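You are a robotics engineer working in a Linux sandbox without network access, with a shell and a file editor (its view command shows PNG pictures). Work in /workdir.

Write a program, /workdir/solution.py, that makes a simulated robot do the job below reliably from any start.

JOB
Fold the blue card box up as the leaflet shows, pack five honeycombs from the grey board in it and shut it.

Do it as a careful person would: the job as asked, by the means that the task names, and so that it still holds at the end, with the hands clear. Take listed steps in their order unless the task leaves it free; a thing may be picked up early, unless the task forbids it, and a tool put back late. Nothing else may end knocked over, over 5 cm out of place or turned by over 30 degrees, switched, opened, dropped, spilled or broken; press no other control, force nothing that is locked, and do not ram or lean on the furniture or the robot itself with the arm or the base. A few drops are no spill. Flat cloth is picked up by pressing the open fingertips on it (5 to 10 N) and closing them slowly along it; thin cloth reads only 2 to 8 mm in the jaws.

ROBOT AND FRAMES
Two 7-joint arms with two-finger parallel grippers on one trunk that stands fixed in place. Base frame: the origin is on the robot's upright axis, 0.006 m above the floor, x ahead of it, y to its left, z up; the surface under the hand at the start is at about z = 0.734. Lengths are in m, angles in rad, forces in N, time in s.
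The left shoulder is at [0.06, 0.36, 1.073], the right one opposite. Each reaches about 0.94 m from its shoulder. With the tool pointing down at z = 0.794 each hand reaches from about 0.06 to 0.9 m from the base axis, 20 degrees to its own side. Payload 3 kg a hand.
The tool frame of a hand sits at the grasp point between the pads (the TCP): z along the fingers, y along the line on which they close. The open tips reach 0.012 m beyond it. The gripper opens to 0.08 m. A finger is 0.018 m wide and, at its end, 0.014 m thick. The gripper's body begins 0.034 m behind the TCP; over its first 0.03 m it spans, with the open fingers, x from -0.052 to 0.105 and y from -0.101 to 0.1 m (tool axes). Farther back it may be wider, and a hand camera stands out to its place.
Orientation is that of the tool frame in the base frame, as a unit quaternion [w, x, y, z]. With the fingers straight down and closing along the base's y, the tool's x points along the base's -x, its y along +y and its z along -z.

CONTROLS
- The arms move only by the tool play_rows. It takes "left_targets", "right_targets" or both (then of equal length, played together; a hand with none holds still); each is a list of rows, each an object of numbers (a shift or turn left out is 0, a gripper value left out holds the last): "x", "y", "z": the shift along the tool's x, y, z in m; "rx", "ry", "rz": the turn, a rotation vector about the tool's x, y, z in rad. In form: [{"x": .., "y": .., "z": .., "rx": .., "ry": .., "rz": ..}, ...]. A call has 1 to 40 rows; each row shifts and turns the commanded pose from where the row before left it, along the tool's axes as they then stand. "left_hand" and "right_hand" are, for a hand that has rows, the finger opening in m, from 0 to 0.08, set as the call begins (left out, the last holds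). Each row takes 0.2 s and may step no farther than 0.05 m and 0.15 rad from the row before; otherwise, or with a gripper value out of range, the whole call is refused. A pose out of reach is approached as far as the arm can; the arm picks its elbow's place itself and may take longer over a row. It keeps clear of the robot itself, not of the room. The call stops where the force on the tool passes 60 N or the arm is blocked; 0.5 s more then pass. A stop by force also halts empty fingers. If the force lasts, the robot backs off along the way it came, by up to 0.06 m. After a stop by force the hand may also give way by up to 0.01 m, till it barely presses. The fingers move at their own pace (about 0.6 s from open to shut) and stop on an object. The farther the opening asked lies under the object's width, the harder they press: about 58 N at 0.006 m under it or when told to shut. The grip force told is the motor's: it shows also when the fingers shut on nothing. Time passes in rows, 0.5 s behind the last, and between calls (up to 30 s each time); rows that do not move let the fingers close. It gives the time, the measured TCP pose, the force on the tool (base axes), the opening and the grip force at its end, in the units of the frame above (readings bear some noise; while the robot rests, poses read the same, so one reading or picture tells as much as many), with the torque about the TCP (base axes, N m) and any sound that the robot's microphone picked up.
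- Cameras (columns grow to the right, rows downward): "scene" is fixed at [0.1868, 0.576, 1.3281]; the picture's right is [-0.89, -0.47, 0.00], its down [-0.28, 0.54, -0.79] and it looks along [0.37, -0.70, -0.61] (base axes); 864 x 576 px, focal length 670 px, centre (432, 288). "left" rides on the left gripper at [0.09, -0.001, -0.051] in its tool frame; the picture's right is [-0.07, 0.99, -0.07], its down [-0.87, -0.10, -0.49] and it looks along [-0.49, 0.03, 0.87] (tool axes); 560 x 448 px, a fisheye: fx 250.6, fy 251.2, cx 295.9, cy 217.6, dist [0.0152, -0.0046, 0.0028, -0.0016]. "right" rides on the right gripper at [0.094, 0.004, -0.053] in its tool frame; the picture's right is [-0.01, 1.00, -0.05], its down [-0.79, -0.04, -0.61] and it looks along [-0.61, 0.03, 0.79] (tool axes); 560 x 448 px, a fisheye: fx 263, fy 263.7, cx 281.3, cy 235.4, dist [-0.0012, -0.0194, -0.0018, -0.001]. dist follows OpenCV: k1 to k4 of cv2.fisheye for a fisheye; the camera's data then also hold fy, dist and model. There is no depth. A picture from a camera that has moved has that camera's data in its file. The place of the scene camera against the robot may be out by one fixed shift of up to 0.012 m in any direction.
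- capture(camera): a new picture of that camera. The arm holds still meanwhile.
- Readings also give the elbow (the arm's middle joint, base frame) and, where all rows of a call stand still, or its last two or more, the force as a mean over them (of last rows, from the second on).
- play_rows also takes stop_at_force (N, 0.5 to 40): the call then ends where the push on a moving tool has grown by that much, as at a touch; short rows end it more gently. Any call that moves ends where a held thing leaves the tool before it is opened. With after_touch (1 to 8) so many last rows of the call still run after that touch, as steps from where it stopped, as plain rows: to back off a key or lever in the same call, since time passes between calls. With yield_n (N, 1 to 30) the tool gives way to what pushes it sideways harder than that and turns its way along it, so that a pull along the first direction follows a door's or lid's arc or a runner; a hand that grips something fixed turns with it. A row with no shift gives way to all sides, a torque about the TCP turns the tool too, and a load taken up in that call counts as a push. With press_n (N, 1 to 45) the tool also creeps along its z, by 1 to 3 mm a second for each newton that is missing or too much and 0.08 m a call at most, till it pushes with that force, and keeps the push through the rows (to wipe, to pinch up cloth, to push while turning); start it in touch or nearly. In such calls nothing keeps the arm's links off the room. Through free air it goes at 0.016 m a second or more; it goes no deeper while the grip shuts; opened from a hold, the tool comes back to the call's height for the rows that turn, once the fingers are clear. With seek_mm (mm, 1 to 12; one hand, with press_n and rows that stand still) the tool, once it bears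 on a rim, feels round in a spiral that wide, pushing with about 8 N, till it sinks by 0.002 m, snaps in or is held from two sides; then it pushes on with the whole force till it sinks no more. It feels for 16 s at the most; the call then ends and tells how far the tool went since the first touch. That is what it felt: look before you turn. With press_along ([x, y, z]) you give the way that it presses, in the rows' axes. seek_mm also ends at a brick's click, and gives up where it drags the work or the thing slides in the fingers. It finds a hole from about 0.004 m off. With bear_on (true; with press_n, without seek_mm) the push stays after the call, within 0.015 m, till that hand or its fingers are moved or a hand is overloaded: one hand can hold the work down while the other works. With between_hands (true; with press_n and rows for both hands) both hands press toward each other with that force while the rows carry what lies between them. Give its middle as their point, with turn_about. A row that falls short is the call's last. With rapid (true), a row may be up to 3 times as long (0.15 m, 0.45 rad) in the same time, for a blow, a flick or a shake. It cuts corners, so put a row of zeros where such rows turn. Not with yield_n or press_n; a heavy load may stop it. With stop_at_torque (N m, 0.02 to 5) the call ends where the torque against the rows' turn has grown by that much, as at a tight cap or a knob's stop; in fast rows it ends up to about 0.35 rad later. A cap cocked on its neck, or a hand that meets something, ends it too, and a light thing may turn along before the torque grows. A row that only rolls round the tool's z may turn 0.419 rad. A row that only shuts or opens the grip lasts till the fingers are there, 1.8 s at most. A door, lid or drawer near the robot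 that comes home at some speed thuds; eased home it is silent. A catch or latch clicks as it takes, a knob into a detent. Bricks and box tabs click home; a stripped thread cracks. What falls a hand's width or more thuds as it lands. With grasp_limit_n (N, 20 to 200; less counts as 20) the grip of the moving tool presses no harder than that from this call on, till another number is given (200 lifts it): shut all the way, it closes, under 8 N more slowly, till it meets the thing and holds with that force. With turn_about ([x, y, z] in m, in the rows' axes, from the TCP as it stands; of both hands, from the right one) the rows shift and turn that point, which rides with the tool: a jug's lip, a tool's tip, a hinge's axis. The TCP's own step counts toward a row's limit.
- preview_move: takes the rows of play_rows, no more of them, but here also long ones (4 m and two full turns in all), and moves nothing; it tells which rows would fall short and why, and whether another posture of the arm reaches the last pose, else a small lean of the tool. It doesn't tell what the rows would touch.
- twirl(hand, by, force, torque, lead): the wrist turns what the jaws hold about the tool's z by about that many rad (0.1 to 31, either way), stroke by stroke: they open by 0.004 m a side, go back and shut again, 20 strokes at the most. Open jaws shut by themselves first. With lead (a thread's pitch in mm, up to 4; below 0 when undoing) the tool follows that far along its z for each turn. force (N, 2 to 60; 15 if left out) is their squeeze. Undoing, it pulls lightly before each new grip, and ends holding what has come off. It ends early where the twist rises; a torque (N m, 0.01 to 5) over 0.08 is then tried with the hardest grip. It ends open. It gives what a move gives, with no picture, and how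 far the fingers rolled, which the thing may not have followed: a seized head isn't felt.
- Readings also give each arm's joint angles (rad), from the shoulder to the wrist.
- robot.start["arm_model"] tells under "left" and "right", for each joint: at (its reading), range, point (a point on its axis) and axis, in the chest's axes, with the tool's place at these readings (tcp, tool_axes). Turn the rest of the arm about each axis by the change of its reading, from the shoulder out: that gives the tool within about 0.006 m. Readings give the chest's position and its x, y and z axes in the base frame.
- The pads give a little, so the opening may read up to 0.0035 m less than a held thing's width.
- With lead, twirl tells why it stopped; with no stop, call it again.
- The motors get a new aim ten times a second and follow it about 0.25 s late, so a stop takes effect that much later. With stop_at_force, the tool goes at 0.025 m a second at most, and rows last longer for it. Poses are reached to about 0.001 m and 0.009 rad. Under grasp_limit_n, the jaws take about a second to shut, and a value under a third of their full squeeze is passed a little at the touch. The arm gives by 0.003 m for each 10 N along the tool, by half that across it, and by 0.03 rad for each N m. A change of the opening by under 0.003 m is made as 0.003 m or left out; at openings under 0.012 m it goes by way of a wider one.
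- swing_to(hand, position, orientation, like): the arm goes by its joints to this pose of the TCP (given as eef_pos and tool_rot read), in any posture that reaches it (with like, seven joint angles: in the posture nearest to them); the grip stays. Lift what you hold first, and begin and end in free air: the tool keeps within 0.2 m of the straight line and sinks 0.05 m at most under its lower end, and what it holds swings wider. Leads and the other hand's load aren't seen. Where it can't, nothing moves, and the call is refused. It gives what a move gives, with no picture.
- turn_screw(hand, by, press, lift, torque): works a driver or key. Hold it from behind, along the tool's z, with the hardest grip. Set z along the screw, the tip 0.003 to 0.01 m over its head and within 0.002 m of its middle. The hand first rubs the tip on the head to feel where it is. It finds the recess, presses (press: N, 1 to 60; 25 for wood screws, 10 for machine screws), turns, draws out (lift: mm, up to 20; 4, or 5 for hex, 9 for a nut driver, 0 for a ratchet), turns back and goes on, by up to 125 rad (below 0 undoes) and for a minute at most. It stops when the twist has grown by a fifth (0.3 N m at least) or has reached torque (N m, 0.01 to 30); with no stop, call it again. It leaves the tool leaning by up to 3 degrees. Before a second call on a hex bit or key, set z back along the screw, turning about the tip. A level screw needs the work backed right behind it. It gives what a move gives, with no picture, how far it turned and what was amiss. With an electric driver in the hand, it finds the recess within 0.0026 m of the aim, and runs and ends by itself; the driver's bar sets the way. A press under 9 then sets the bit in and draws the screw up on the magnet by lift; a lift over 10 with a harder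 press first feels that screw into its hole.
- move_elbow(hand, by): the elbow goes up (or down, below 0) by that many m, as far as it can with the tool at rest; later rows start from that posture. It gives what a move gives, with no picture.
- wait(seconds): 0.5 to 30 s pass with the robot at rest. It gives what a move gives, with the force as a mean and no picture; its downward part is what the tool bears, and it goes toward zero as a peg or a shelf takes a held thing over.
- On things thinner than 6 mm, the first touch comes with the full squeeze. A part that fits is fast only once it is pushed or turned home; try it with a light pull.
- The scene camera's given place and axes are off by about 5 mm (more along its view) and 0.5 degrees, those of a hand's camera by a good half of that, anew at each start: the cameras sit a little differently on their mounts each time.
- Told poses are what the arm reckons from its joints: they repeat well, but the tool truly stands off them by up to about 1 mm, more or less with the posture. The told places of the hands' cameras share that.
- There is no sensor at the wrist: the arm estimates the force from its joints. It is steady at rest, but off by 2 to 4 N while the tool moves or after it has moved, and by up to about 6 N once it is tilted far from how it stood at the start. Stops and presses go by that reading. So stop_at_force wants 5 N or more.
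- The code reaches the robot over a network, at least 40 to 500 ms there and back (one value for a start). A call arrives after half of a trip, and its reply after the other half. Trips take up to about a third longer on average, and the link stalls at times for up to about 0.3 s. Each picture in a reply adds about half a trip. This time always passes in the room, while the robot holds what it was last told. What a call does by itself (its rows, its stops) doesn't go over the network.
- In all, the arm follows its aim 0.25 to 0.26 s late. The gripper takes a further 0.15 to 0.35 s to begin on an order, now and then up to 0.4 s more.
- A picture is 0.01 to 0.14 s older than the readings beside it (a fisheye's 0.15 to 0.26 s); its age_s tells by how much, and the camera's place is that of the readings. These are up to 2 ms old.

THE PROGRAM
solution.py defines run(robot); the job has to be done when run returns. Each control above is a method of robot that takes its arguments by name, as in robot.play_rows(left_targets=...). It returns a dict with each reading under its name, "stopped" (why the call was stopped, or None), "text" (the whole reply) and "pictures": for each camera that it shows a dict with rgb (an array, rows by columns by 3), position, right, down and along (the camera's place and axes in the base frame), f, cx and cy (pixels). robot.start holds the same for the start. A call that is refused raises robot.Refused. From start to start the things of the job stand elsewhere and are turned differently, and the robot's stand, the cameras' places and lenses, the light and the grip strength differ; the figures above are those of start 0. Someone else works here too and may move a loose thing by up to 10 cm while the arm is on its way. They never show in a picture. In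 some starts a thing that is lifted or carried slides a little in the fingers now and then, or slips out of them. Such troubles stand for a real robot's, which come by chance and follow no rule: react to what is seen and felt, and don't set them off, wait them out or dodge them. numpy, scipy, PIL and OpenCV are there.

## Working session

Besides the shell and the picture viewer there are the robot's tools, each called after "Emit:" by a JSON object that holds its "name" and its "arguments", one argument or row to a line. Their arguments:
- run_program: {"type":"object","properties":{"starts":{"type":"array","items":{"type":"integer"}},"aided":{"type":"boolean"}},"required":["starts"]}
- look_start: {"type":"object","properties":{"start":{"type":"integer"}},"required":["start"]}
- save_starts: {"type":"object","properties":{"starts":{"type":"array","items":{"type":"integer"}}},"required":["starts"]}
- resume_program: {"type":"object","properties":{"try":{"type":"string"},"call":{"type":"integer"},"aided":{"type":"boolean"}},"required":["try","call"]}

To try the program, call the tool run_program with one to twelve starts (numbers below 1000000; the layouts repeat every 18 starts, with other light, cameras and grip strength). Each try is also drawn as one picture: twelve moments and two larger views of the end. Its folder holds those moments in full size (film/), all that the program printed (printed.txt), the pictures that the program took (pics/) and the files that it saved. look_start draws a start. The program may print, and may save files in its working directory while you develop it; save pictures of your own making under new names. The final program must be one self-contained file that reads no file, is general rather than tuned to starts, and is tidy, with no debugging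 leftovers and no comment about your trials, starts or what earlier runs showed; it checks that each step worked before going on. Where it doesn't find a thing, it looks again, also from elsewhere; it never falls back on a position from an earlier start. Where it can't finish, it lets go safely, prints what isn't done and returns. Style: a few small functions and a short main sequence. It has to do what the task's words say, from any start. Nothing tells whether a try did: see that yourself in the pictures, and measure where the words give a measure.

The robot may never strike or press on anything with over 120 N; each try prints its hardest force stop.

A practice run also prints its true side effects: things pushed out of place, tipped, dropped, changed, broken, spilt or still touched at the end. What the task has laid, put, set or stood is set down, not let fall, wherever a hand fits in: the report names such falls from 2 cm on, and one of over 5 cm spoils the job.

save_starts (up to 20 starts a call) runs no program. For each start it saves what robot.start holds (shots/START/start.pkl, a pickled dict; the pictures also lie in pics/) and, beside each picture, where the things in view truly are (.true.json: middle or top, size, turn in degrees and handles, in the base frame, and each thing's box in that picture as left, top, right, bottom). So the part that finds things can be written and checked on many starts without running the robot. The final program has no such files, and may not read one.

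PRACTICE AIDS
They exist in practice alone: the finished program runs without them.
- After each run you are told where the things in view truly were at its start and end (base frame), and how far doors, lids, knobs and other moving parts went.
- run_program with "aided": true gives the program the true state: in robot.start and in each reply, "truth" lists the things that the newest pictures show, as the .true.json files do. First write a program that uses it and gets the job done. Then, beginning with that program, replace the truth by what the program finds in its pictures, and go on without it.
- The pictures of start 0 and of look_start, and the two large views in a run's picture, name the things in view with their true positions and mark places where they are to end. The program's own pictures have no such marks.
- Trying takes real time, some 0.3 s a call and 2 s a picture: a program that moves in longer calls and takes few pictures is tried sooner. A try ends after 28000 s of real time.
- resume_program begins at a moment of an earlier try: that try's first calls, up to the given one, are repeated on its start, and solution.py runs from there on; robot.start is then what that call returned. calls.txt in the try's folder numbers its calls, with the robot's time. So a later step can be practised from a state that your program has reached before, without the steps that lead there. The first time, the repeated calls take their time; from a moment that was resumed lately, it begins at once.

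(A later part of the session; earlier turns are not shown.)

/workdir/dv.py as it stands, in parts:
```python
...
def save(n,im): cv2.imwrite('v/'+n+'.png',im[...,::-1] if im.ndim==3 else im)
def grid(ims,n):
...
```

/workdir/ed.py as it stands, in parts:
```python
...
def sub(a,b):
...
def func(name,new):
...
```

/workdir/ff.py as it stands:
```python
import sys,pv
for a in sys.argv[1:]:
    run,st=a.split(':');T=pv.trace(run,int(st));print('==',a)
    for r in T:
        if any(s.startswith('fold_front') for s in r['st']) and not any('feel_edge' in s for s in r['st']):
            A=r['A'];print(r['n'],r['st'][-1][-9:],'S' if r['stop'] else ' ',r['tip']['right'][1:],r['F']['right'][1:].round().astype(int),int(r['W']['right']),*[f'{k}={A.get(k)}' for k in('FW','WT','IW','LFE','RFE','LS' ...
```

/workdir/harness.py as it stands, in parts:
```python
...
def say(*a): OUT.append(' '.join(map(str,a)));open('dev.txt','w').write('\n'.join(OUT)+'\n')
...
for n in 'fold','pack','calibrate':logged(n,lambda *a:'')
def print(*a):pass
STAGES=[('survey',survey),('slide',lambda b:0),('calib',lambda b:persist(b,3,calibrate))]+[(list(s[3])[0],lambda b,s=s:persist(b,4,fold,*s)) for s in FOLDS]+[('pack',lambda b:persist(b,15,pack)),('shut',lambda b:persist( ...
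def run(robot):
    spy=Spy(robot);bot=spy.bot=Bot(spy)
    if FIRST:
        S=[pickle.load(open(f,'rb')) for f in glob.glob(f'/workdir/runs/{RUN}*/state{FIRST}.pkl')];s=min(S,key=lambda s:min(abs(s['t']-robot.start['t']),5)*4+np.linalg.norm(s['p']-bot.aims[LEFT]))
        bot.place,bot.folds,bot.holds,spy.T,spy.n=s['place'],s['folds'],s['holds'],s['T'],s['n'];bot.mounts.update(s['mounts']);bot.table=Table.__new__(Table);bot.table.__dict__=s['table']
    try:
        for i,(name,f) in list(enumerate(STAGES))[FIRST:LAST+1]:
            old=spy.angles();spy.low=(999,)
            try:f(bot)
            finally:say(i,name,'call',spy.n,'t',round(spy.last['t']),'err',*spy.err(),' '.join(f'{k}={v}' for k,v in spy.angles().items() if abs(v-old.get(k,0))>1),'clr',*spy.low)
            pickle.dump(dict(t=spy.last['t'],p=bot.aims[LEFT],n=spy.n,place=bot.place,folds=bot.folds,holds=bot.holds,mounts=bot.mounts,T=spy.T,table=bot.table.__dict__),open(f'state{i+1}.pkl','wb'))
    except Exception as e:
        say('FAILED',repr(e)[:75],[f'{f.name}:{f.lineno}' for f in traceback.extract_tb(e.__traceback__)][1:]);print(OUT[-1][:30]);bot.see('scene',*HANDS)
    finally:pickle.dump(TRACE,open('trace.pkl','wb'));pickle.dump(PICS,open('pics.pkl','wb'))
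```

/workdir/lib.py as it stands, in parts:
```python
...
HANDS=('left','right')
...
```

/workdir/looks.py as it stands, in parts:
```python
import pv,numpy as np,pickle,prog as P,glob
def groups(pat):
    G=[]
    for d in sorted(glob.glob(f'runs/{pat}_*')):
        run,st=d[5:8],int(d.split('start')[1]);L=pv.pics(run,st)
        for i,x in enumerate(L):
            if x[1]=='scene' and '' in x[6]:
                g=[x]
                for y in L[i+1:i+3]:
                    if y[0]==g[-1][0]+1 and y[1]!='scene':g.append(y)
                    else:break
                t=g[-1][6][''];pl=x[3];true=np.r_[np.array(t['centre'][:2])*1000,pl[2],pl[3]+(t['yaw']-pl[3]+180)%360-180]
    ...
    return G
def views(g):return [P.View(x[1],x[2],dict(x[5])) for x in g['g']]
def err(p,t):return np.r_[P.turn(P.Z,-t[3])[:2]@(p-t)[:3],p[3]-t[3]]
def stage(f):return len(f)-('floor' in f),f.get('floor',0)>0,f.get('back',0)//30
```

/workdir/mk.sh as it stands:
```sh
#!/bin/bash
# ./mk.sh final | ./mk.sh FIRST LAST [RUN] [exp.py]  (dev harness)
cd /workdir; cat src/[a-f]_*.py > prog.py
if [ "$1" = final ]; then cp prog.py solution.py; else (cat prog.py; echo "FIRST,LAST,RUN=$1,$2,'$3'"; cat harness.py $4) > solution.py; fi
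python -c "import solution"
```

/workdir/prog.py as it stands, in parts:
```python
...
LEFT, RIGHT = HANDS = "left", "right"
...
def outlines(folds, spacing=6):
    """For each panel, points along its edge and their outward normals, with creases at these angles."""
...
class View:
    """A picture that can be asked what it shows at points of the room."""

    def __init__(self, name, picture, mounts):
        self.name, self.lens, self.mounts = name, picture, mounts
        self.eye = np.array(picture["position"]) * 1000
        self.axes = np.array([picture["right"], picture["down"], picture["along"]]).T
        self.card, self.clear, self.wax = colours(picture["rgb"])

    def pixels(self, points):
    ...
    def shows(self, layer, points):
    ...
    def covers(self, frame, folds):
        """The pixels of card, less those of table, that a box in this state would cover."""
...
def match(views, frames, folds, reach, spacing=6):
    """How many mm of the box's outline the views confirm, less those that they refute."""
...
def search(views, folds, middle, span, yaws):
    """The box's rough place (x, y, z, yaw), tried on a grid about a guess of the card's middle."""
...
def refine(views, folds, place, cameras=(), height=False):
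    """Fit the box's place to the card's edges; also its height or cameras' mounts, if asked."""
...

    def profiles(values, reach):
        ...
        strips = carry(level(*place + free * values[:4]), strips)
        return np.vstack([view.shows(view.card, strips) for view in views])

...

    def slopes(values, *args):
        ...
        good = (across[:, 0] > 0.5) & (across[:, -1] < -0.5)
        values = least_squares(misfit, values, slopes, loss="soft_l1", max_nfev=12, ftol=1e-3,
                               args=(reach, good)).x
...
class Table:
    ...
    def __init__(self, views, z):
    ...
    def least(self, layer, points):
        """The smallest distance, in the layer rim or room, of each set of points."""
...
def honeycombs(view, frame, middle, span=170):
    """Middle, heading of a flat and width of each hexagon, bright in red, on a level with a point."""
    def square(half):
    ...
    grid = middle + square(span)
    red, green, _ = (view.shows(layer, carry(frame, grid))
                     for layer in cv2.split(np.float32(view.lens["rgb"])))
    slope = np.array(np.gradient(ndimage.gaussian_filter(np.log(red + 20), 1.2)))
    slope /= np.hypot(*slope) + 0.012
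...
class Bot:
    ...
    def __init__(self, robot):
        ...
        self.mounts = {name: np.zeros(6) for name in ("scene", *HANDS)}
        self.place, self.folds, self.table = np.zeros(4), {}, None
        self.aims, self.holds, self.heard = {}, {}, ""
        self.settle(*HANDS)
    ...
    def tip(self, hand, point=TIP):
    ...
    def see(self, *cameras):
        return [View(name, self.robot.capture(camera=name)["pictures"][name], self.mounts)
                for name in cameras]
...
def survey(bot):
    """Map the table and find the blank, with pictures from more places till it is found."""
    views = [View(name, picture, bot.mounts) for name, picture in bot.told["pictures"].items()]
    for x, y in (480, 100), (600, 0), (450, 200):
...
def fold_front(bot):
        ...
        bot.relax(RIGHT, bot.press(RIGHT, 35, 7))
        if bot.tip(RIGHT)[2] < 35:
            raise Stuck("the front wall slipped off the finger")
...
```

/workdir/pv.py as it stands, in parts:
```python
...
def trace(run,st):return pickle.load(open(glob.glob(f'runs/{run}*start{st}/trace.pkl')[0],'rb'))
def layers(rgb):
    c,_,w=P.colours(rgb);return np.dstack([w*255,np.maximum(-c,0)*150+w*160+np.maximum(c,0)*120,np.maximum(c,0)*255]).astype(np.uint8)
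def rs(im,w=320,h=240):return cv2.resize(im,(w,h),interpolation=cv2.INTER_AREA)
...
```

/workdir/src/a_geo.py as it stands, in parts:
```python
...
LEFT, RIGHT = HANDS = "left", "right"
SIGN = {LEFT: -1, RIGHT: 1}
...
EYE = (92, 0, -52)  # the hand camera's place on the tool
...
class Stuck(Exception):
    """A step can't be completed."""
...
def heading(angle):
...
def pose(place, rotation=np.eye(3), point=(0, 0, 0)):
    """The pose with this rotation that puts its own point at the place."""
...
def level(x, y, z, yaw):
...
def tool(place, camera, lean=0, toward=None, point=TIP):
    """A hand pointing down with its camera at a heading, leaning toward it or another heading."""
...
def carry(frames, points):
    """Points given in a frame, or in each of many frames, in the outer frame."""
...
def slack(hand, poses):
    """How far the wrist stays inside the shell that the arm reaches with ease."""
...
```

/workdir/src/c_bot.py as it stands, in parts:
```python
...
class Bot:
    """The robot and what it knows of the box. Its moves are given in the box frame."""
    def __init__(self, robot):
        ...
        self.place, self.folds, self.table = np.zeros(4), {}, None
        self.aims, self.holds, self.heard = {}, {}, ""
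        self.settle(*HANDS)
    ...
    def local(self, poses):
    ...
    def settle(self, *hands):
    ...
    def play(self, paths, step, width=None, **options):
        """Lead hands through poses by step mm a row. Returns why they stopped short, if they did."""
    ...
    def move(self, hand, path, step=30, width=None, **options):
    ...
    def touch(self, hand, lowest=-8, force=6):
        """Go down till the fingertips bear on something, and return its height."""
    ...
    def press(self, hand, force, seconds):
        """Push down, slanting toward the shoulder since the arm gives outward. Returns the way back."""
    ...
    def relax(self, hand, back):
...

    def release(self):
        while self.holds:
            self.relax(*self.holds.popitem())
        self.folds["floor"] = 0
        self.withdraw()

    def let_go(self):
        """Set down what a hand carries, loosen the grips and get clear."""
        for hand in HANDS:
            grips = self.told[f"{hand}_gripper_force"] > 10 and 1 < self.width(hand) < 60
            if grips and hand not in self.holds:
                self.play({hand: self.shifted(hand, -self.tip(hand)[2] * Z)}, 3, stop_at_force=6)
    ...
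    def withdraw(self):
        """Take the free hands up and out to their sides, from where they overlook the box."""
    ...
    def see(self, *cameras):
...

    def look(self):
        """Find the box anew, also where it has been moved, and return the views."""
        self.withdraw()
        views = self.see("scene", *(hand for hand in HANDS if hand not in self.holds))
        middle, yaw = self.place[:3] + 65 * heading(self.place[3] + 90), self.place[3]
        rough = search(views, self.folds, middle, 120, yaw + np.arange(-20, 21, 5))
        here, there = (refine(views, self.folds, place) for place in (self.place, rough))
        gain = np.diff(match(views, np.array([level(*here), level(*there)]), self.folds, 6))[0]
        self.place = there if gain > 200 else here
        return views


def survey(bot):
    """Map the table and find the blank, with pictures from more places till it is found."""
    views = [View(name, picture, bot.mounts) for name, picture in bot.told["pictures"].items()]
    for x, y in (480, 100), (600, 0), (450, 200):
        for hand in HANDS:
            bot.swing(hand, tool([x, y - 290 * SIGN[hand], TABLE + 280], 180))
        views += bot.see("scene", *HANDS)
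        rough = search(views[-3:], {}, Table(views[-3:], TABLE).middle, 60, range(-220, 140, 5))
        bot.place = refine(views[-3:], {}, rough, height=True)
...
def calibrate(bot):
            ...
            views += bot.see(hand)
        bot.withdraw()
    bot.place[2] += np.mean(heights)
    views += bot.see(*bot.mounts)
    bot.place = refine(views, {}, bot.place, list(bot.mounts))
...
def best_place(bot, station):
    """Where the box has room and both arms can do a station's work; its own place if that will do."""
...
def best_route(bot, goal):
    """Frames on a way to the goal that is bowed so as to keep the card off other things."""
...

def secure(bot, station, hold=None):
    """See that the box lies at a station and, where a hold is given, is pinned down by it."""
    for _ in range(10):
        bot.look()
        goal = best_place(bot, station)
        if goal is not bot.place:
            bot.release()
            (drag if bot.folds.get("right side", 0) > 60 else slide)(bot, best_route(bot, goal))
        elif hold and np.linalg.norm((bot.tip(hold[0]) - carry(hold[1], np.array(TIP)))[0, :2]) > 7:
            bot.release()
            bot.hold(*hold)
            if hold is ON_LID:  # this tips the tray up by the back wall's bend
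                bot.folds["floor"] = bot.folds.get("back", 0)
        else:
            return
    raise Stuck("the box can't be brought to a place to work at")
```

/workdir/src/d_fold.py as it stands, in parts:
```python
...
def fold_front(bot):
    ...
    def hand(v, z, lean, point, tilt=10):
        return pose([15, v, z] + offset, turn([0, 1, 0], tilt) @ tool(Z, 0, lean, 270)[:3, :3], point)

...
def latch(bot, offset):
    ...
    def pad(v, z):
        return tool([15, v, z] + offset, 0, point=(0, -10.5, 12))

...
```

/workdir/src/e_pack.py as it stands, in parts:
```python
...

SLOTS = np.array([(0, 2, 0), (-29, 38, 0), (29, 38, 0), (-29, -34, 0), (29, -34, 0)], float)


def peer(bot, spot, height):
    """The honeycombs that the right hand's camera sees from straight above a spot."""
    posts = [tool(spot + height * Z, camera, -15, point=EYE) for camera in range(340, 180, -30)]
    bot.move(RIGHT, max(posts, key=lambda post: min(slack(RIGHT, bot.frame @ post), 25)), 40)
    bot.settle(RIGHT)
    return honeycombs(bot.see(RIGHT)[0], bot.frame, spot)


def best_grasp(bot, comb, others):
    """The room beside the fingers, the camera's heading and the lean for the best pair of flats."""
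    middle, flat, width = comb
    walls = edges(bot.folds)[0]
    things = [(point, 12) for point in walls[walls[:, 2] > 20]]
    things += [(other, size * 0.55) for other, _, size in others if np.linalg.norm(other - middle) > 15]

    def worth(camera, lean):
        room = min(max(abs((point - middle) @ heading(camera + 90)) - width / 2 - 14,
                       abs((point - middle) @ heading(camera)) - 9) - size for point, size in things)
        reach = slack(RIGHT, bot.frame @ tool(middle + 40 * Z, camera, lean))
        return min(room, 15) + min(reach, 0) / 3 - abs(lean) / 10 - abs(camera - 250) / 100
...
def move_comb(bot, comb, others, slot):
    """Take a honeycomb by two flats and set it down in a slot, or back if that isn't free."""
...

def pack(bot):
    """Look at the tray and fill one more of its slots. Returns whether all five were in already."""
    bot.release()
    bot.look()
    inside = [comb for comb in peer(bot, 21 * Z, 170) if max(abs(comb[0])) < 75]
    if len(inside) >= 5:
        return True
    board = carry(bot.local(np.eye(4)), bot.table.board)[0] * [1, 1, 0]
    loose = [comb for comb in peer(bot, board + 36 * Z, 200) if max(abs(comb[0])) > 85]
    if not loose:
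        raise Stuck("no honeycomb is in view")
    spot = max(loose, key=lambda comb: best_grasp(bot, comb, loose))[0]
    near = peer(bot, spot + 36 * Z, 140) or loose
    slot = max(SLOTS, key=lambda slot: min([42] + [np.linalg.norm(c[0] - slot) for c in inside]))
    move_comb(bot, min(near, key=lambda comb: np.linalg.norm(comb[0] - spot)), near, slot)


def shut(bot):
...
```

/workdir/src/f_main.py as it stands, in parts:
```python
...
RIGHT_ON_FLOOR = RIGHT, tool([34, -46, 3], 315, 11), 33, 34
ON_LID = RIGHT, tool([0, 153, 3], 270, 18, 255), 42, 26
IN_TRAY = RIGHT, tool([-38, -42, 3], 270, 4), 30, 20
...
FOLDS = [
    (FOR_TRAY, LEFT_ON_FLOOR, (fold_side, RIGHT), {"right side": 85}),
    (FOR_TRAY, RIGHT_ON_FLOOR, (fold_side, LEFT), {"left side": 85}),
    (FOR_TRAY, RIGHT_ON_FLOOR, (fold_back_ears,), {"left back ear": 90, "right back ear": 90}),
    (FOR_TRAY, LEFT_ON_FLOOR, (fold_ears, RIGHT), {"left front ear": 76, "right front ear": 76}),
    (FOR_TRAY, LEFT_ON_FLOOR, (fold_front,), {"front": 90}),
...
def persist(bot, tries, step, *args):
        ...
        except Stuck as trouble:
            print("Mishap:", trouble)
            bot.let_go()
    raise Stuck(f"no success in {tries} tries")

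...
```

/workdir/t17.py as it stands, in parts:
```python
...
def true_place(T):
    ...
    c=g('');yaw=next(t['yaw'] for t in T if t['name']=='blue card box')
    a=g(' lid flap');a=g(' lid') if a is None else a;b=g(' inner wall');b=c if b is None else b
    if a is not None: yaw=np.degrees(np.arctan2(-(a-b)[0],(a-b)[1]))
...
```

```bash
cd /workdir && python ff.py 058:37 | sed -n '9,24p'; for s in 36 40 41 45; do python ff.py 058:$s | sed -n '1p;9p;14p'; done; python pv.py 058 39 219 226
```

```text
145 press:383   [-73.3  35.8] [10 34] 17 FW=88 WT=99 IW=51 LFE=90 RFE=90 LS=91 RS=None
146 relax:389   [-72.6  37.1] [3 5] 15 FW=88 WT=98 IW=48 LFE=90 RFE=90 LS=91 RS=None
147 tride:664   [-72.2  43.8] [ 1 -3] 15 FW=89 WT=83 IW=34 LFE=90 RFE=90 LS=90 RS=None
148 tride:664   [-68.2  46.1] [ 0 -1] 24 FW=88 WT=65 IW=28 LFE=90 RFE=90 LS=89 RS=None
149 tride:664   [-63.7  49. ] [-1 -3] 33 FW=89 WT=57 IW=28 LFE=90 RFE=90 LS=89 RS=None
150 front:682   [-64.4   6.8] [ 0 10] 33 FW=88 WT=97 IW=55 LFE=90 RFE=90 LS=90 RS=90
151 latch:692   [-65.2   5.2] [-1  7] 28 FW=88 WT=97 IW=60 LFE=90 RFE=90 LS=90 RS=90
152 latch:692   [-67.9   5.2] [7 0] 22 FW=88 WT=86 IW=77 LFE=90 RFE=90 LS=90 RS=90
153 latch:692   [-74.1   5.7] [0 2] 9 FW=90 WT=72 IW=108 LFE=90 RFE=90 LS=90 RS=None
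154 latch:695   [-85.1  10.4] [14 -8] 23 FW=90 WT=78 IW=102 LFE=90 RFE=90 LS=90 RS=None
155 latch:695   [-85.    6.4] [9 6] 22 FW=90 WT=80 IW=100 LFE=90 RFE=90 LS=90 RS=None
156 latch:695   [-75.6   4.2] [-5 -1] 21 FW=89 WT=81 IW=98 LFE=90 RFE=90 LS=90 RS=None
157 latch:698   [-71.5  62.1] [ 0 -1] 21 FW=89 WT=81 IW=98 LFE=90 RFE=90 LS=90 RS=None
158 latch:699   [-65.7  62.7] [ 1 -1] 0 FW=89 WT=81 IW=98 LFE=90 RFE=90 LS=90 RS=None
159 touch:365 S [-63.9  47.9] [2 4] 0 FW=89 WT=90 IW=89 LFE=90 RFE=90 LS=90 RS=None
== 058:36
145 press:383   [-72.6  51.4] [-1 36] 13 FW=87 WT=65 IW=6 LFE=100 RFE=100 LS=81 RS=81
150 front:682   [-61.    7.5] [2 9] 33 FW=90 WT=98 IW=50 LFE=90 RFE=90 LS=91 RS=91
== 058:40
181 press:383   [-75.8  50.5] [-8 39] 14 FW=83 WT=69 IW=6 LFE=98 RFE=100 LS=80 RS=None
186 front:682   [-62.6   4.5] [-1  5] 33 FW=90 WT=97 IW=54 LFE=90 RFE=90 LS=90 RS=90
== 058:41
146 press:383   [-73.2  51.4] [-4 39] 14 FW=85 WT=66 IW=7 LFE=97 RFE=97 LS=81 RS=None
151 front:682   [-63.4   3.7] [-3  7] 32 FW=90 WT=98 IW=56 LFE=90 RFE=90 LS=91 RS=91
== 058:45
194 press:383   [-73.2  42.3] [ 5 34] 16 FW=88 WT=97 IW=7 LFE=90 RFE=98 LS=90 RS=None
199 front:682   [-62.8   5.8] [1 6] 33 FW=90 WT=98 IW=52 LFE=90 RFE=90 LS=90 RS=90
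219 599 relax:389  r [ 15.  -73.1  28.4] F[-6 14  4] w19 WT=98 FW=88 IW=56 LBE=90 RFE=90 LS=91 LFE=90 RBE=87 e [-0.7 -2.4 -0.7] -1.2
220 601 let_go:410 S r [ 15.  -73.   28.4] F[-4  2 -1] w18 
221 602 let_go:411  r [ 14.8 -72.5  30.4] F[-4  2  1] w29 WT=90 IW=42
222 604 relax:389  l [-34.2  46.9   4.6] F[0 1 2] w35 
223 606 withdraw:421  l [-141.4  143.5  190.3] F[ 1  2 -2] w34 FW=86 RS=91 e [-0.  -4.5 -0.7] -1.2
224 609 withdraw:421  r [ 132.9 -135.3  188.4] F[-3  0 -1] w28 RFE=84 IW=30 WT=57 LS=86 FW=52 RS=86 e [ 0.  12.5 -0.7] -1.2
```

```bash
cd /workdir && python - <<'E'
from ed import *
func('colours','''
def colours(rgb, tints):
    """Three layers: card (+1) against table (-1), surely one of these two, and honeycomb.

    The tints of card and table are gathered in a list, from a camera's first three pictures.
    """
    smooth = cv2.GaussianBlur(np.float32(rgb), (0, 0), 1) + 3
    chroma = np.log(smooth[..., ::2] / smooth[..., 1:2])
    if len(tints) < 3:
        lit = chroma[smooth[..., 1] >= min(35, np.median(smooth[..., 1]))]
        tints.append([np.median(lit[hue >= np.percentile(hue, rank)], axis=0)
                      for hue, rank in ((lit @ [-1, 1], 98), (lit @ [-1, -1], 80))])
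    card, table = np.median(tints, axis=0)
    card = [min(card[0], table[0]), max(card[1], table[1] + 0.35)]
    wax = (chroma[..., 0] > -0.1) & (chroma[..., 1] < table[1] - 0.22) & (smooth[..., 0] > 35)
    share = np.maximum(chroma @ np.linalg.pinv([card, table]), 0)
    share[wax | (smooth[..., 1] < 15) | (share.sum(2) < 0.45)] = 0
    clear = share.any(2) & (chroma @ [1, 0.4] < 0.65 * table @ [1, 0.4]) | (share[..., 0] > 0.5)
    return np.float32([np.clip(share @ [2.5, -2.5], -1, 1), clear, wax])
''')
sub('def __init__(self, name, picture, mounts):','def __init__(self, name, picture, mounts, tints):')
sub('colours(picture["rgb"])','colours(picture["rgb"], tints[name])')
sub('''        self.place, self.folds, self.table = np.zeros(4), {}, None
''','''        self.tints = {name: [] for name in self.mounts}
        self.place, self.folds, self.table = np.zeros(4), {}, None
''')
sub('["pictures"][name], self.mounts)','["pictures"][name], self.mounts, self.tints)')
sub('View(name, picture, bot.mounts) for name, picture in bot.told["pictures"].items()','View(*shot, bot.mounts, bot.tints) for shot in bot.told["pictures"].items()')
sub('red, green, _ = (','red, green, blue = (')
sub('''                     for layer in cv2.split''','''                        for layer in cv2.split''')
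sub('''    slope = np.array(np.gradient(ndimage.gaussian_filter(np.log(red + 20), 1.2)))''','''    amber = 1.5 * np.log(red + 20) - 0.5 * np.log(blue + 20)
    slope = np.array(np.gradient(ndimage.gaussian_filter(amber, 1.2)))''')
sub('each hexagon, bright in red, on a level','each amber hexagon on a level')
sub('if bot.tip(RIGHT)[2] < 35:','if bot.tip(RIGHT)[2] < 12:')
s=open('looks.py').read()
s=s.replace("        for i,x in enumerate(L):\n","        TI[st]={c:[] for c in('scene','left','right')}\n        for x in L[:12]:P.colours(x[2]['rgb'],TI[st][x[1]])\n        for i,x in enumerate(L):\n").replace("def groups","TI={}\ndef groups").replace("dict(x[5]))","dict(x[5]),TI[g['st']])")
open('looks.py','w').write(s)
s=open('pv.py').read().replace('def layers(rgb):','def layers(rgb,t=None):').replace('P.colours(rgb)','P.colours(rgb,t or [])');open('pv.py','w').write(s)
E
cat src/[a-f]_*.py > prog.py; cat > t33.py <<'E'
from looks import *
import collections
G=groups('058');D=collections.defaultdict(list)
full=P.edges
def only(names):
    def edges(folds,spacing=6):return np.vstack([m for n,m in zip(P.PANELS,P.outlines(folds,spacing)) if names(n)]).swapaxes(0,1)
    return edges
for i,g in enumerate(G):
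    nxt=G[i+1] if i+1<len(G) and G[i+1]['st']==g['st'] else None
    if not nxt or nxt['n']-g['n']<=6 and nxt['folds']!=g['folds'] or stage(g['folds'])[0]<11 or g['st']==37 and g['n']>360 or g['st']==40 and g['n']>272:continue
    V=views(g);E=[]
    for f,vs in (full,V),(only(lambda n:not any(k in n for k in('lid','flap','wing'))),V),(only(lambda n:not any(k in n for k in('flap','wing'))),V):
        P.edges=f;E+=list(err(P.refine(vs,g['folds'],g['true']+[3,-3,0,1]),g['true']))
    D[(*stage(g['folds']),''.join(v.name[0] for v in V))].append(E)
for k,v in sorted(D.items()):
    v=np.array(v);print(*map(str,k),len(v),'mean',v.mean(0),'max',abs(v).max(0))
E
time python t33.py
```

```text
11 False 0 sl 5 mean [ 0.5 -1.5  0.5  1.6 -5.4  1.1  0.8 -4.1  0.6] max [1.6 3.  1.  2.4 6.9 1.5 2.  6.1 1.7]
11 True 0 sl 5 mean [-0.  -1.6  0.   2.7 -2.6  0.5  2.4  0.1  1.2] max [1.9 2.8 0.6 7.  4.9 2.3 4.5 4.7 2. ]
12 True 0 sl 5 mean [-0.5 -1.6 -0.2  2.5 -2.7  0.3  4.2 -1.6  0.4] max [2.7 3.2 0.6 6.2 5.4 3.6 9.  8.5 1.9]
13 False 0 sl 4 mean [ 0.6 -3.9  0.3  0.5 -5.2 -0.   0.6 -5.3  0. ] max [1.8 5.3 1.  1.8 5.9 1.  2.3 6.6 1.8]
13 False 1 slr 21 mean [ 1.6 -2.1  0.5  1.7 -0.9  0.2  1.4 -1.3  0.3] max [2.3 5.  1.  3.3 5.  1.8 2.3 4.7 1.1]
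13 True 0 sl 6 mean [ 1.7 -2.8  0.8  1.5 -3.5  1.1  2.3 -4.2  0.2] max [7.4 3.6 1.4 3.5 5.9 1.9 9.1 8.  2. ]
real	0m55.894s
user	0m57.309s
sys	0m0.983s
```

```bash
cd /workdir && cat > t32.py <<'E'
from looks import *
from dv import *
import sys
want=eval(sys.argv[2]);ims=[]
for g in groups(sys.argv[1]):
    if (g['st'],g['n']) in want:
        print(g['st'],g['n'],[(v.name,err(P.refine([v],g['folds'],g['true']),g['true'])) for v in views(g)],{k:g['folds'].get(k) for k in('back','flap')},{k:round(t['now']) for k,t in g['T'].items() if k.strip() in('back wall','lid','lid flap')})
        for v in views(g)[1:]:
            im=v.lens['rgb'].copy();la=pv.layers(im,TI[g['st']][v.name]);im=np.uint8(255*(im/255)**.6)
            px=v.pixels(P.carry(P.level(*g['true']),P.edges(g['folds'])[0]));r0,c0=np.clip(np.median(px,axis=1).astype(int)-150,0,[148,260])
            for r,c in px.T:
                if abs(r)<3000 and abs(c)<3000:cv2.circle(la,(round(c),round(r)),1,(255,0,0),-1)
            ims+=[x[r0:r0+300,c0:c0+300] for x in(im,la)]
save('a',grid(ims,4))
E
python t32.py 058 "[(36,286),(41,334),(37,317)]"
```

```text
36 286 [('scene', array([6.1, 6.5, 4.2])), ('left', array([-0.3, -0.8, -0.9])), ('right', array([-0.1,  3.5, -0.6]))] {'back': 38, 'flap': 57} {'back wall': 39, 'lid': 0, 'lid flap': 54}
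41 334 [('scene', array([0., 0., 0.])), ('left', array([ 0.1, -5.1,  1.2])), ('right', array([ 2.6, -0.7,  1.2]))] {'back': 38, 'flap': 54} {'back wall': 37, 'lid': 0, 'lid flap': 57}
```

View /workdir/v/a.png

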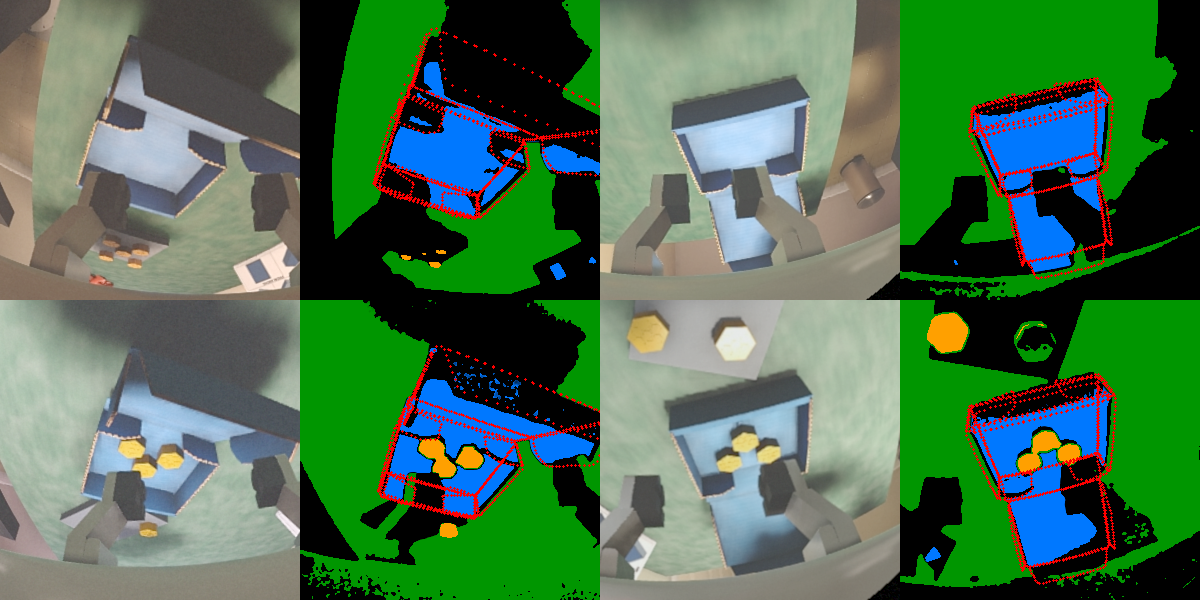

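```bash
cd /workdir && cat > t33.py <<'E'
from looks import *
import collections,inspect,cv2
G=groups('058');D=collections.defaultdict(list)
def shadow(self,frame,folds):
    s=np.zeros(self.card.shape,np.uint8)
    for marks in P.outlines(folds):cv2.fillPoly(s,[np.int32(self.pixels(P.carry(frame,marks[:,0]))[::-1].T.round().copy())],1)
    return s
P.View.shadow=shadow
src=inspect.getsource(P.refine)
a=src.replace("        values = least","        f=level(*place + free * values[:4]);good &= np.hstack([view.shows(view.shadow(f,folds)*1.,carry(f,points+3*normals))<.5 for view in views])\n        values = least")
b=a.replace("view.shows(view.card, strips)","view.shows(view.card if reach>9 else np.where(view.card==0,1,view.card), strips)")
fs=[P.refine]
for s in a,b:ns=dict(P.__dict__);exec(s,ns);fs.append(ns['refine'])
for i,g in enumerate(G):
    nxt=G[i+1] if i+1<len(G) and G[i+1]['st']==g['st'] else None
    if not nxt or nxt['n']-g['n']<=6 and nxt['folds']!=g['folds'] or g['st']==37 and g['n']>360 or g['st']==40 and g['n']>272 or g['st']==39 and g['n']>220:continue
    k=(*stage(g['folds']),''.join(x[1][0] for x in g['g']))
    if (len(g['g'])<3 or k[0]==0) and k[0]<11 and i%3:continue
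    V=views(g);D[k].append(np.hstack([err(f(V,g['folds'],g['true']+[3,-3,0,1]),g['true']) for f in fs]))
for k,v in sorted(D.items()):
    v=np.array(v);print(*map(str,k),len(v),'mean',v.mean(0),'max',abs(v).max(0))
E
time python t33.py
```

```text
0 False 0 slr 7 mean [-0.2 -0.7 -0.1 -0.2 -0.7 -0.1 -0.2 -0.8 -0.1] max [1.3 1.9 0.5 1.3 1.9 0.5 1.2 1.9 0.5]
0 False 0 sr 2 mean [ 0.6 -0.1  0.1  0.6 -0.1  0.1  0.5 -0.1  0. ] max [0.9 0.4 0.1 0.9 0.3 0.1 0.9 0.4 0.1]
1 False 0 sl 2 mean [-1.   0.2 -0.4 -1.   0.2 -0.4 -1.1  0.1 -0.4] max [1.5 0.3 0.6 1.5 0.3 0.6 1.7 0.3 0.7]
1 False 0 sr 2 mean [ 0.4 -1.3 -0.1  0.4 -1.3 -0.1  0.4 -1.3 -0.1] max [0.5 1.4 0.2 0.5 1.4 0.2 0.5 1.4 0.2]
2 False 0 sl 3 mean [ 0.7 -0.7  0.4  0.6 -0.8  0.4 -0.3 -0.7  0.2] max [1.7 0.9 0.6 1.4 0.9 0.6 1.7 0.8 0.4]
2 False 0 slr 2 mean [-0.4 -0.8  0.2 -0.5 -0.8  0.2 -1.4 -0.8 -0.1] max [0.5 0.8 0.2 0.5 0.8 0.2 1.5 0.8 0.1]
4 False 0 sl 2 mean [-0.   0.1 -0.4 -0.   0.2 -0.4  0.2  0.3 -0.3] max [1.7 0.5 1.  1.7 0.5 1.  0.9 0.5 0.7]
4 False 0 slr 2 mean [ 0.8  0.2  0.   0.7  0.2 -0.   0.7  0.3  0. ] max [1.1 0.3 0.2 1.  0.3 0.2 1.  0.4 0.2]
4 False 0 sr 3 mean [ 0.5 -0.8 -0.5  0.3 -0.8 -0.5  0.5 -0.8 -0.4] max [1.5 1.  0.7 1.1 1.  0.7 0.8 0.9 0.9]
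6 False 0 slr 3 mean [ 0.2 -0.7  0.1  0.2 -0.6  0.1  0.3 -0.6  0.1] max [0.6 1.  0.5 0.6 1.  0.5 0.8 1.  0.5]
6 False 0 sr 2 mean [ 0.3 -0.5 -0.2  0.3 -0.5 -0.2  0.5 -0.6 -0.2] max [0.7 1.1 0.6 0.6 1.2 0.6 0.7 1.1 0.6]
9 False 0 sl 2 mean [ 1.7 -0.8  0.4  1.2 -0.8  0.2  0.6 -0.7  0.1] max [2.2 2.  0.6 1.4 2.  0.5 1.4 1.8 0.2]
9 False 0 slr 5 mean [ 1.5 -0.   0.3  0.1  0.1 -0.1  1.6  0.   0.4] max [2.4 2.  0.8 1.6 2.  0.7 2.9 2.9 1. ]
9 False 0 sr 2 mean [ 0.7  0.3  0.   0.4  0.6 -0.1  0.4  1.  -0.1] max [1.5 0.6 0.1 1.4 1.2 0.2 1.7 1.7 0.3]
10 False 0 sl 3 mean [ 0.2 -0.1  0.2 -0.5 -0.2  0.  -0.3  0.5  0.1] max [0.9 2.2 0.2 1.3 1.8 0.2 2.5 2.6 0.5]
11 False 0 sl 5 mean [ 0.5 -1.5  0.5 -0.5 -1.5  0.2 -2.3 -0.1 -0.2] max [1.6 3.  1.  1.  2.9 0.4 3.6 1.9 1.2]
11 True 0 sl 5 mean [-0.  -1.6  0.   0.  -1.6  0.  -0.4 -0.7 -0. ] max [1.9 2.8 0.6 2.2 2.8 0.7 2.8 1.9 0.7]
12 True 0 sl 5 mean [-0.5 -1.6 -0.2 -0.2 -1.6 -0.1  0.1 -0.9 -0.1] max [2.7 3.2 0.6 0.9 3.1 0.5 1.9 2.1 0.6]
13 False 0 sl 4 mean [ 0.6 -3.9  0.3  1.1 -4.6  0.7 -0.4 -3.5 -0.5] max [1.8 5.3 1.  2.3 7.5 1.6 1.7 4.2 1.1]
13 False 1 slr 21 mean [ 1.6 -2.1  0.5  1.4 -2.6  1.5  2.5 -2.7  1.1] max [2.3 5.  1.  7.  7.2 3.6 5.  4.9 2.3]
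13 True 0 sl 6 mean [ 1.7 -2.8  0.8  1.  -2.5  0.6 -1.7 -1.7  0.6] max [7.4 3.6 1.4 7.2 3.5 1.4 4.2 2.9 1.3]
real	1m54.446s
user	1m55.808s
sys	0m0.923s
```

```bash
cd /workdir && python - <<'E'
from ed import *
func('secure','''
def secure(bot, station, hold=None):
    """See that the box lies at a station and, where a hold is given, is pinned down by it."""
    for tolerance in range(8, 20):
        if hold and hold is bot.pin and bot.unmoved(tolerance):
            return
        bot.release()
        bot.look()
        goal = best_place(bot, station)
        if goal is not bot.place:
            (drag if bot.folds.get("right side", 0) > 60 else slide)(bot, best_route(bot, goal))
        elif not hold:
            return
        else:
            bot.hold(hold)
            if hold is ON_LID:  # this tips the tray up by the back wall's bend
                bot.folds["floor"] = bot.folds.get("back", 0)
    raise Stuck("the box can't be brought to a place to work at")
''')
func('look','''
    def look(self):
        """Find the box anew, also where it has been moved, and return the views."""
        views = self.overview()
        middle, yaw = self.place[:3] + 65 * heading(self.place[3] + 90), self.place[3]
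        rough = search(views, self.folds, middle, 120, yaw + np.arange(-20, 21, 5))
        places = [refine(views, self.folds, place) for place in (self.place, rough)]
        frames = np.array([level(*place) for place in places])
        edge = match(views, frames, self.folds, 6)
        area = [sum(view.covers(frame, self.folds) for view in views) for frame in frames]
        self.place = places[int(edge[1] > edge[0] + 200 and area[1] > area[0])]
        return views

    def unmoved(self, tolerance):
        """Whether the box is seen where it was; with a hand on it, too little shows for more."""
        known = self.place
        self.look()
        seen, self.place = self.place, known
        return np.linalg.norm((seen - known) * [1, 1, 0, 2]) < tolerance
''')
sub('''    def look(self):''','''    def overview(self):
        self.withdraw()
        return self.see("scene", *(hand for hand in HANDS if hand not in self.holds))

    def look(self):''')
sub('''    bot.withdraw()
    views = bot.see("scene", *(hand for hand in HANDS if hand not in bot.holds))
''','''    views = bot.overview()
''')
func('hold','''
    def hold(self, pin):
        """Pin the card to the table."""
        hand, grip, force, width = pin
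        self.move(hand, [pose(90 * Z) @ grip, pose(60 * Z) @ grip], width=width)
        if self.touch(hand) > 12:
            raise Stuck(f"the {hand} hand came down on a wall")
        self.holds[hand], self.pin = self.press(hand, force, 1), pin
''')
func('release','''
    def release(self):
        self.pin, self.folds["floor"] = None, 0
        while self.holds:
            self.relax(*self.holds.popitem())
        self.withdraw()
''')
sub('self.aims, self.holds, self.heard = {}, {}, ""','self.aims, self.holds, self.pin, self.heard = {}, {}, None, ""')
sub('''        for hand in HANDS:
            s = SIGN[hand]
            post =''','''        for hand in RIGHT, LEFT:
            s = SIGN[hand]
            post =''')
sub('''ON_LID = RIGHT''','''LEFT_AT_BACK = LEFT, tool([-20, 50, 3], 115, 11), 33, 34
RIGHT_AT_FRONT = RIGHT, tool([20, -50, 3], 295, 11), 33, 34
ON_LID = RIGHT''')
sub('RIGHT_ON_FLOOR, (fold_back_ears','RIGHT_AT_FRONT, (fold_back_ears')
sub('LEFT_ON_FLOOR, (fold_ears','LEFT_AT_BACK, (fold_ears')
s=open('src/d_fold.py').read().replace('pose([15, v, z]','pose([24, v, z]').replace('tool([15, ','tool([24, ');open('src/d_fold.py','w').write(s)
sub('(0, 2, 0), (-29, 38, 0), (29, 38, 0), (-29, -34, 0), (29, -34, 0)','(0, 6, 0), (-29, 42, 0), (29, 42, 0), (-29, -30, 0), (29, -30, 0)')
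func('peer','''
def peer(bot, spot, height):
    """The honeycombs that the right hand's camera sees from straight above a spot."""
    posts = [tool(spot + height * Z, camera, -15, point=EYE) for camera in range(340, 180, -30)]
    bot.play({RIGHT: max(posts, key=lambda post: min(slack(RIGHT, bot.frame @ post), 25))}, 40)
    bot.settle(RIGHT)
    return [comb for comb in honeycombs(bot.see(RIGHT)[0], bot.frame, spot)
            if bot.table.least(bot.table.rim, carry(bot.frame, comb[0])) > 0]


def find_loose(bot):
    """Honeycombs outside the tray, sought over the board first and then farther round it."""
    board = carry(bot.local(np.eye(4)), bot.table.board)[0] * [1, 1, 0]
    for spot in board, board / 2, *(board + 110 * heading(a) for a in range(0, 360, 90)):
        loose = [comb for comb in peer(bot, spot + 36 * Z, 200) if max(abs(comb[0])) > 85]
        if loose:
            return loose
    raise Stuck("no honeycomb is in view")
''')
func('pack','''
def pack(bot):
    """Look at the tray and fill one more of its slots. Returns whether all five lay well already."""
    bot.release()
    bot.look()
    inside = [comb for comb in peer(bot, 21 * Z, 170) if max(abs(comb[0])) <= 85]
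    if sum(max(abs(comb[0] - SLOTS[0])) < 48 for comb in inside) >= 5:
        return True
    astray = [comb for comb in inside if abs(SLOTS - comb[0]).max(1).min() >= 12]
    loose = astray or find_loose(bot)
    spot = max(loose, key=lambda comb: best_grasp(bot, comb, loose + inside))[0]
    taken = [middle for middle, _, _ in inside if middle is not spot]
    slot = max(SLOTS, key=lambda slot: min([38] + [np.linalg.norm(middle - slot) for middle in taken]))
    near = peer(bot, spot + 36 * Z, 140) or loose
    comb = min(near, key=lambda comb: np.linalg.norm(comb[0] - spot))
    move_comb(bot, comb, near + loose + inside, slot)
''')
sub('''            print("Mishap:", trouble)
            bot.let_go()''','''            print("Mishap:", trouble)
            with suppress(Stuck):
                bot.let_go()''')
s=open('harness.py').read()
s=s.replace("bot.mounts.update(s['mounts']);","bot.mounts.update(s['mounts']);bot.tints=s.get('tints',bot.tints);bot.pin=next((h[1] for h in FOLDS if s.get('pin') and np.allclose(h[1][1],s['pin'][1])),None);").replace("mounts=bot.mounts,","mounts=bot.mounts,tints=bot.tints,pin=bot.pin,")
s=s.replace("def print(*a):pass","""_un=Bot.unmoved
def unmoved(b,t):
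    r=_un(b,t)
    if not r:say('  MOVED?',b.robot.n,*b.robot.err())
    return r
Bot.unmoved=unmoved
def print(*a):pass""")
open('harness.py','w').write(s)
E
./mk.sh 0 15
```

```text
(no output)
```

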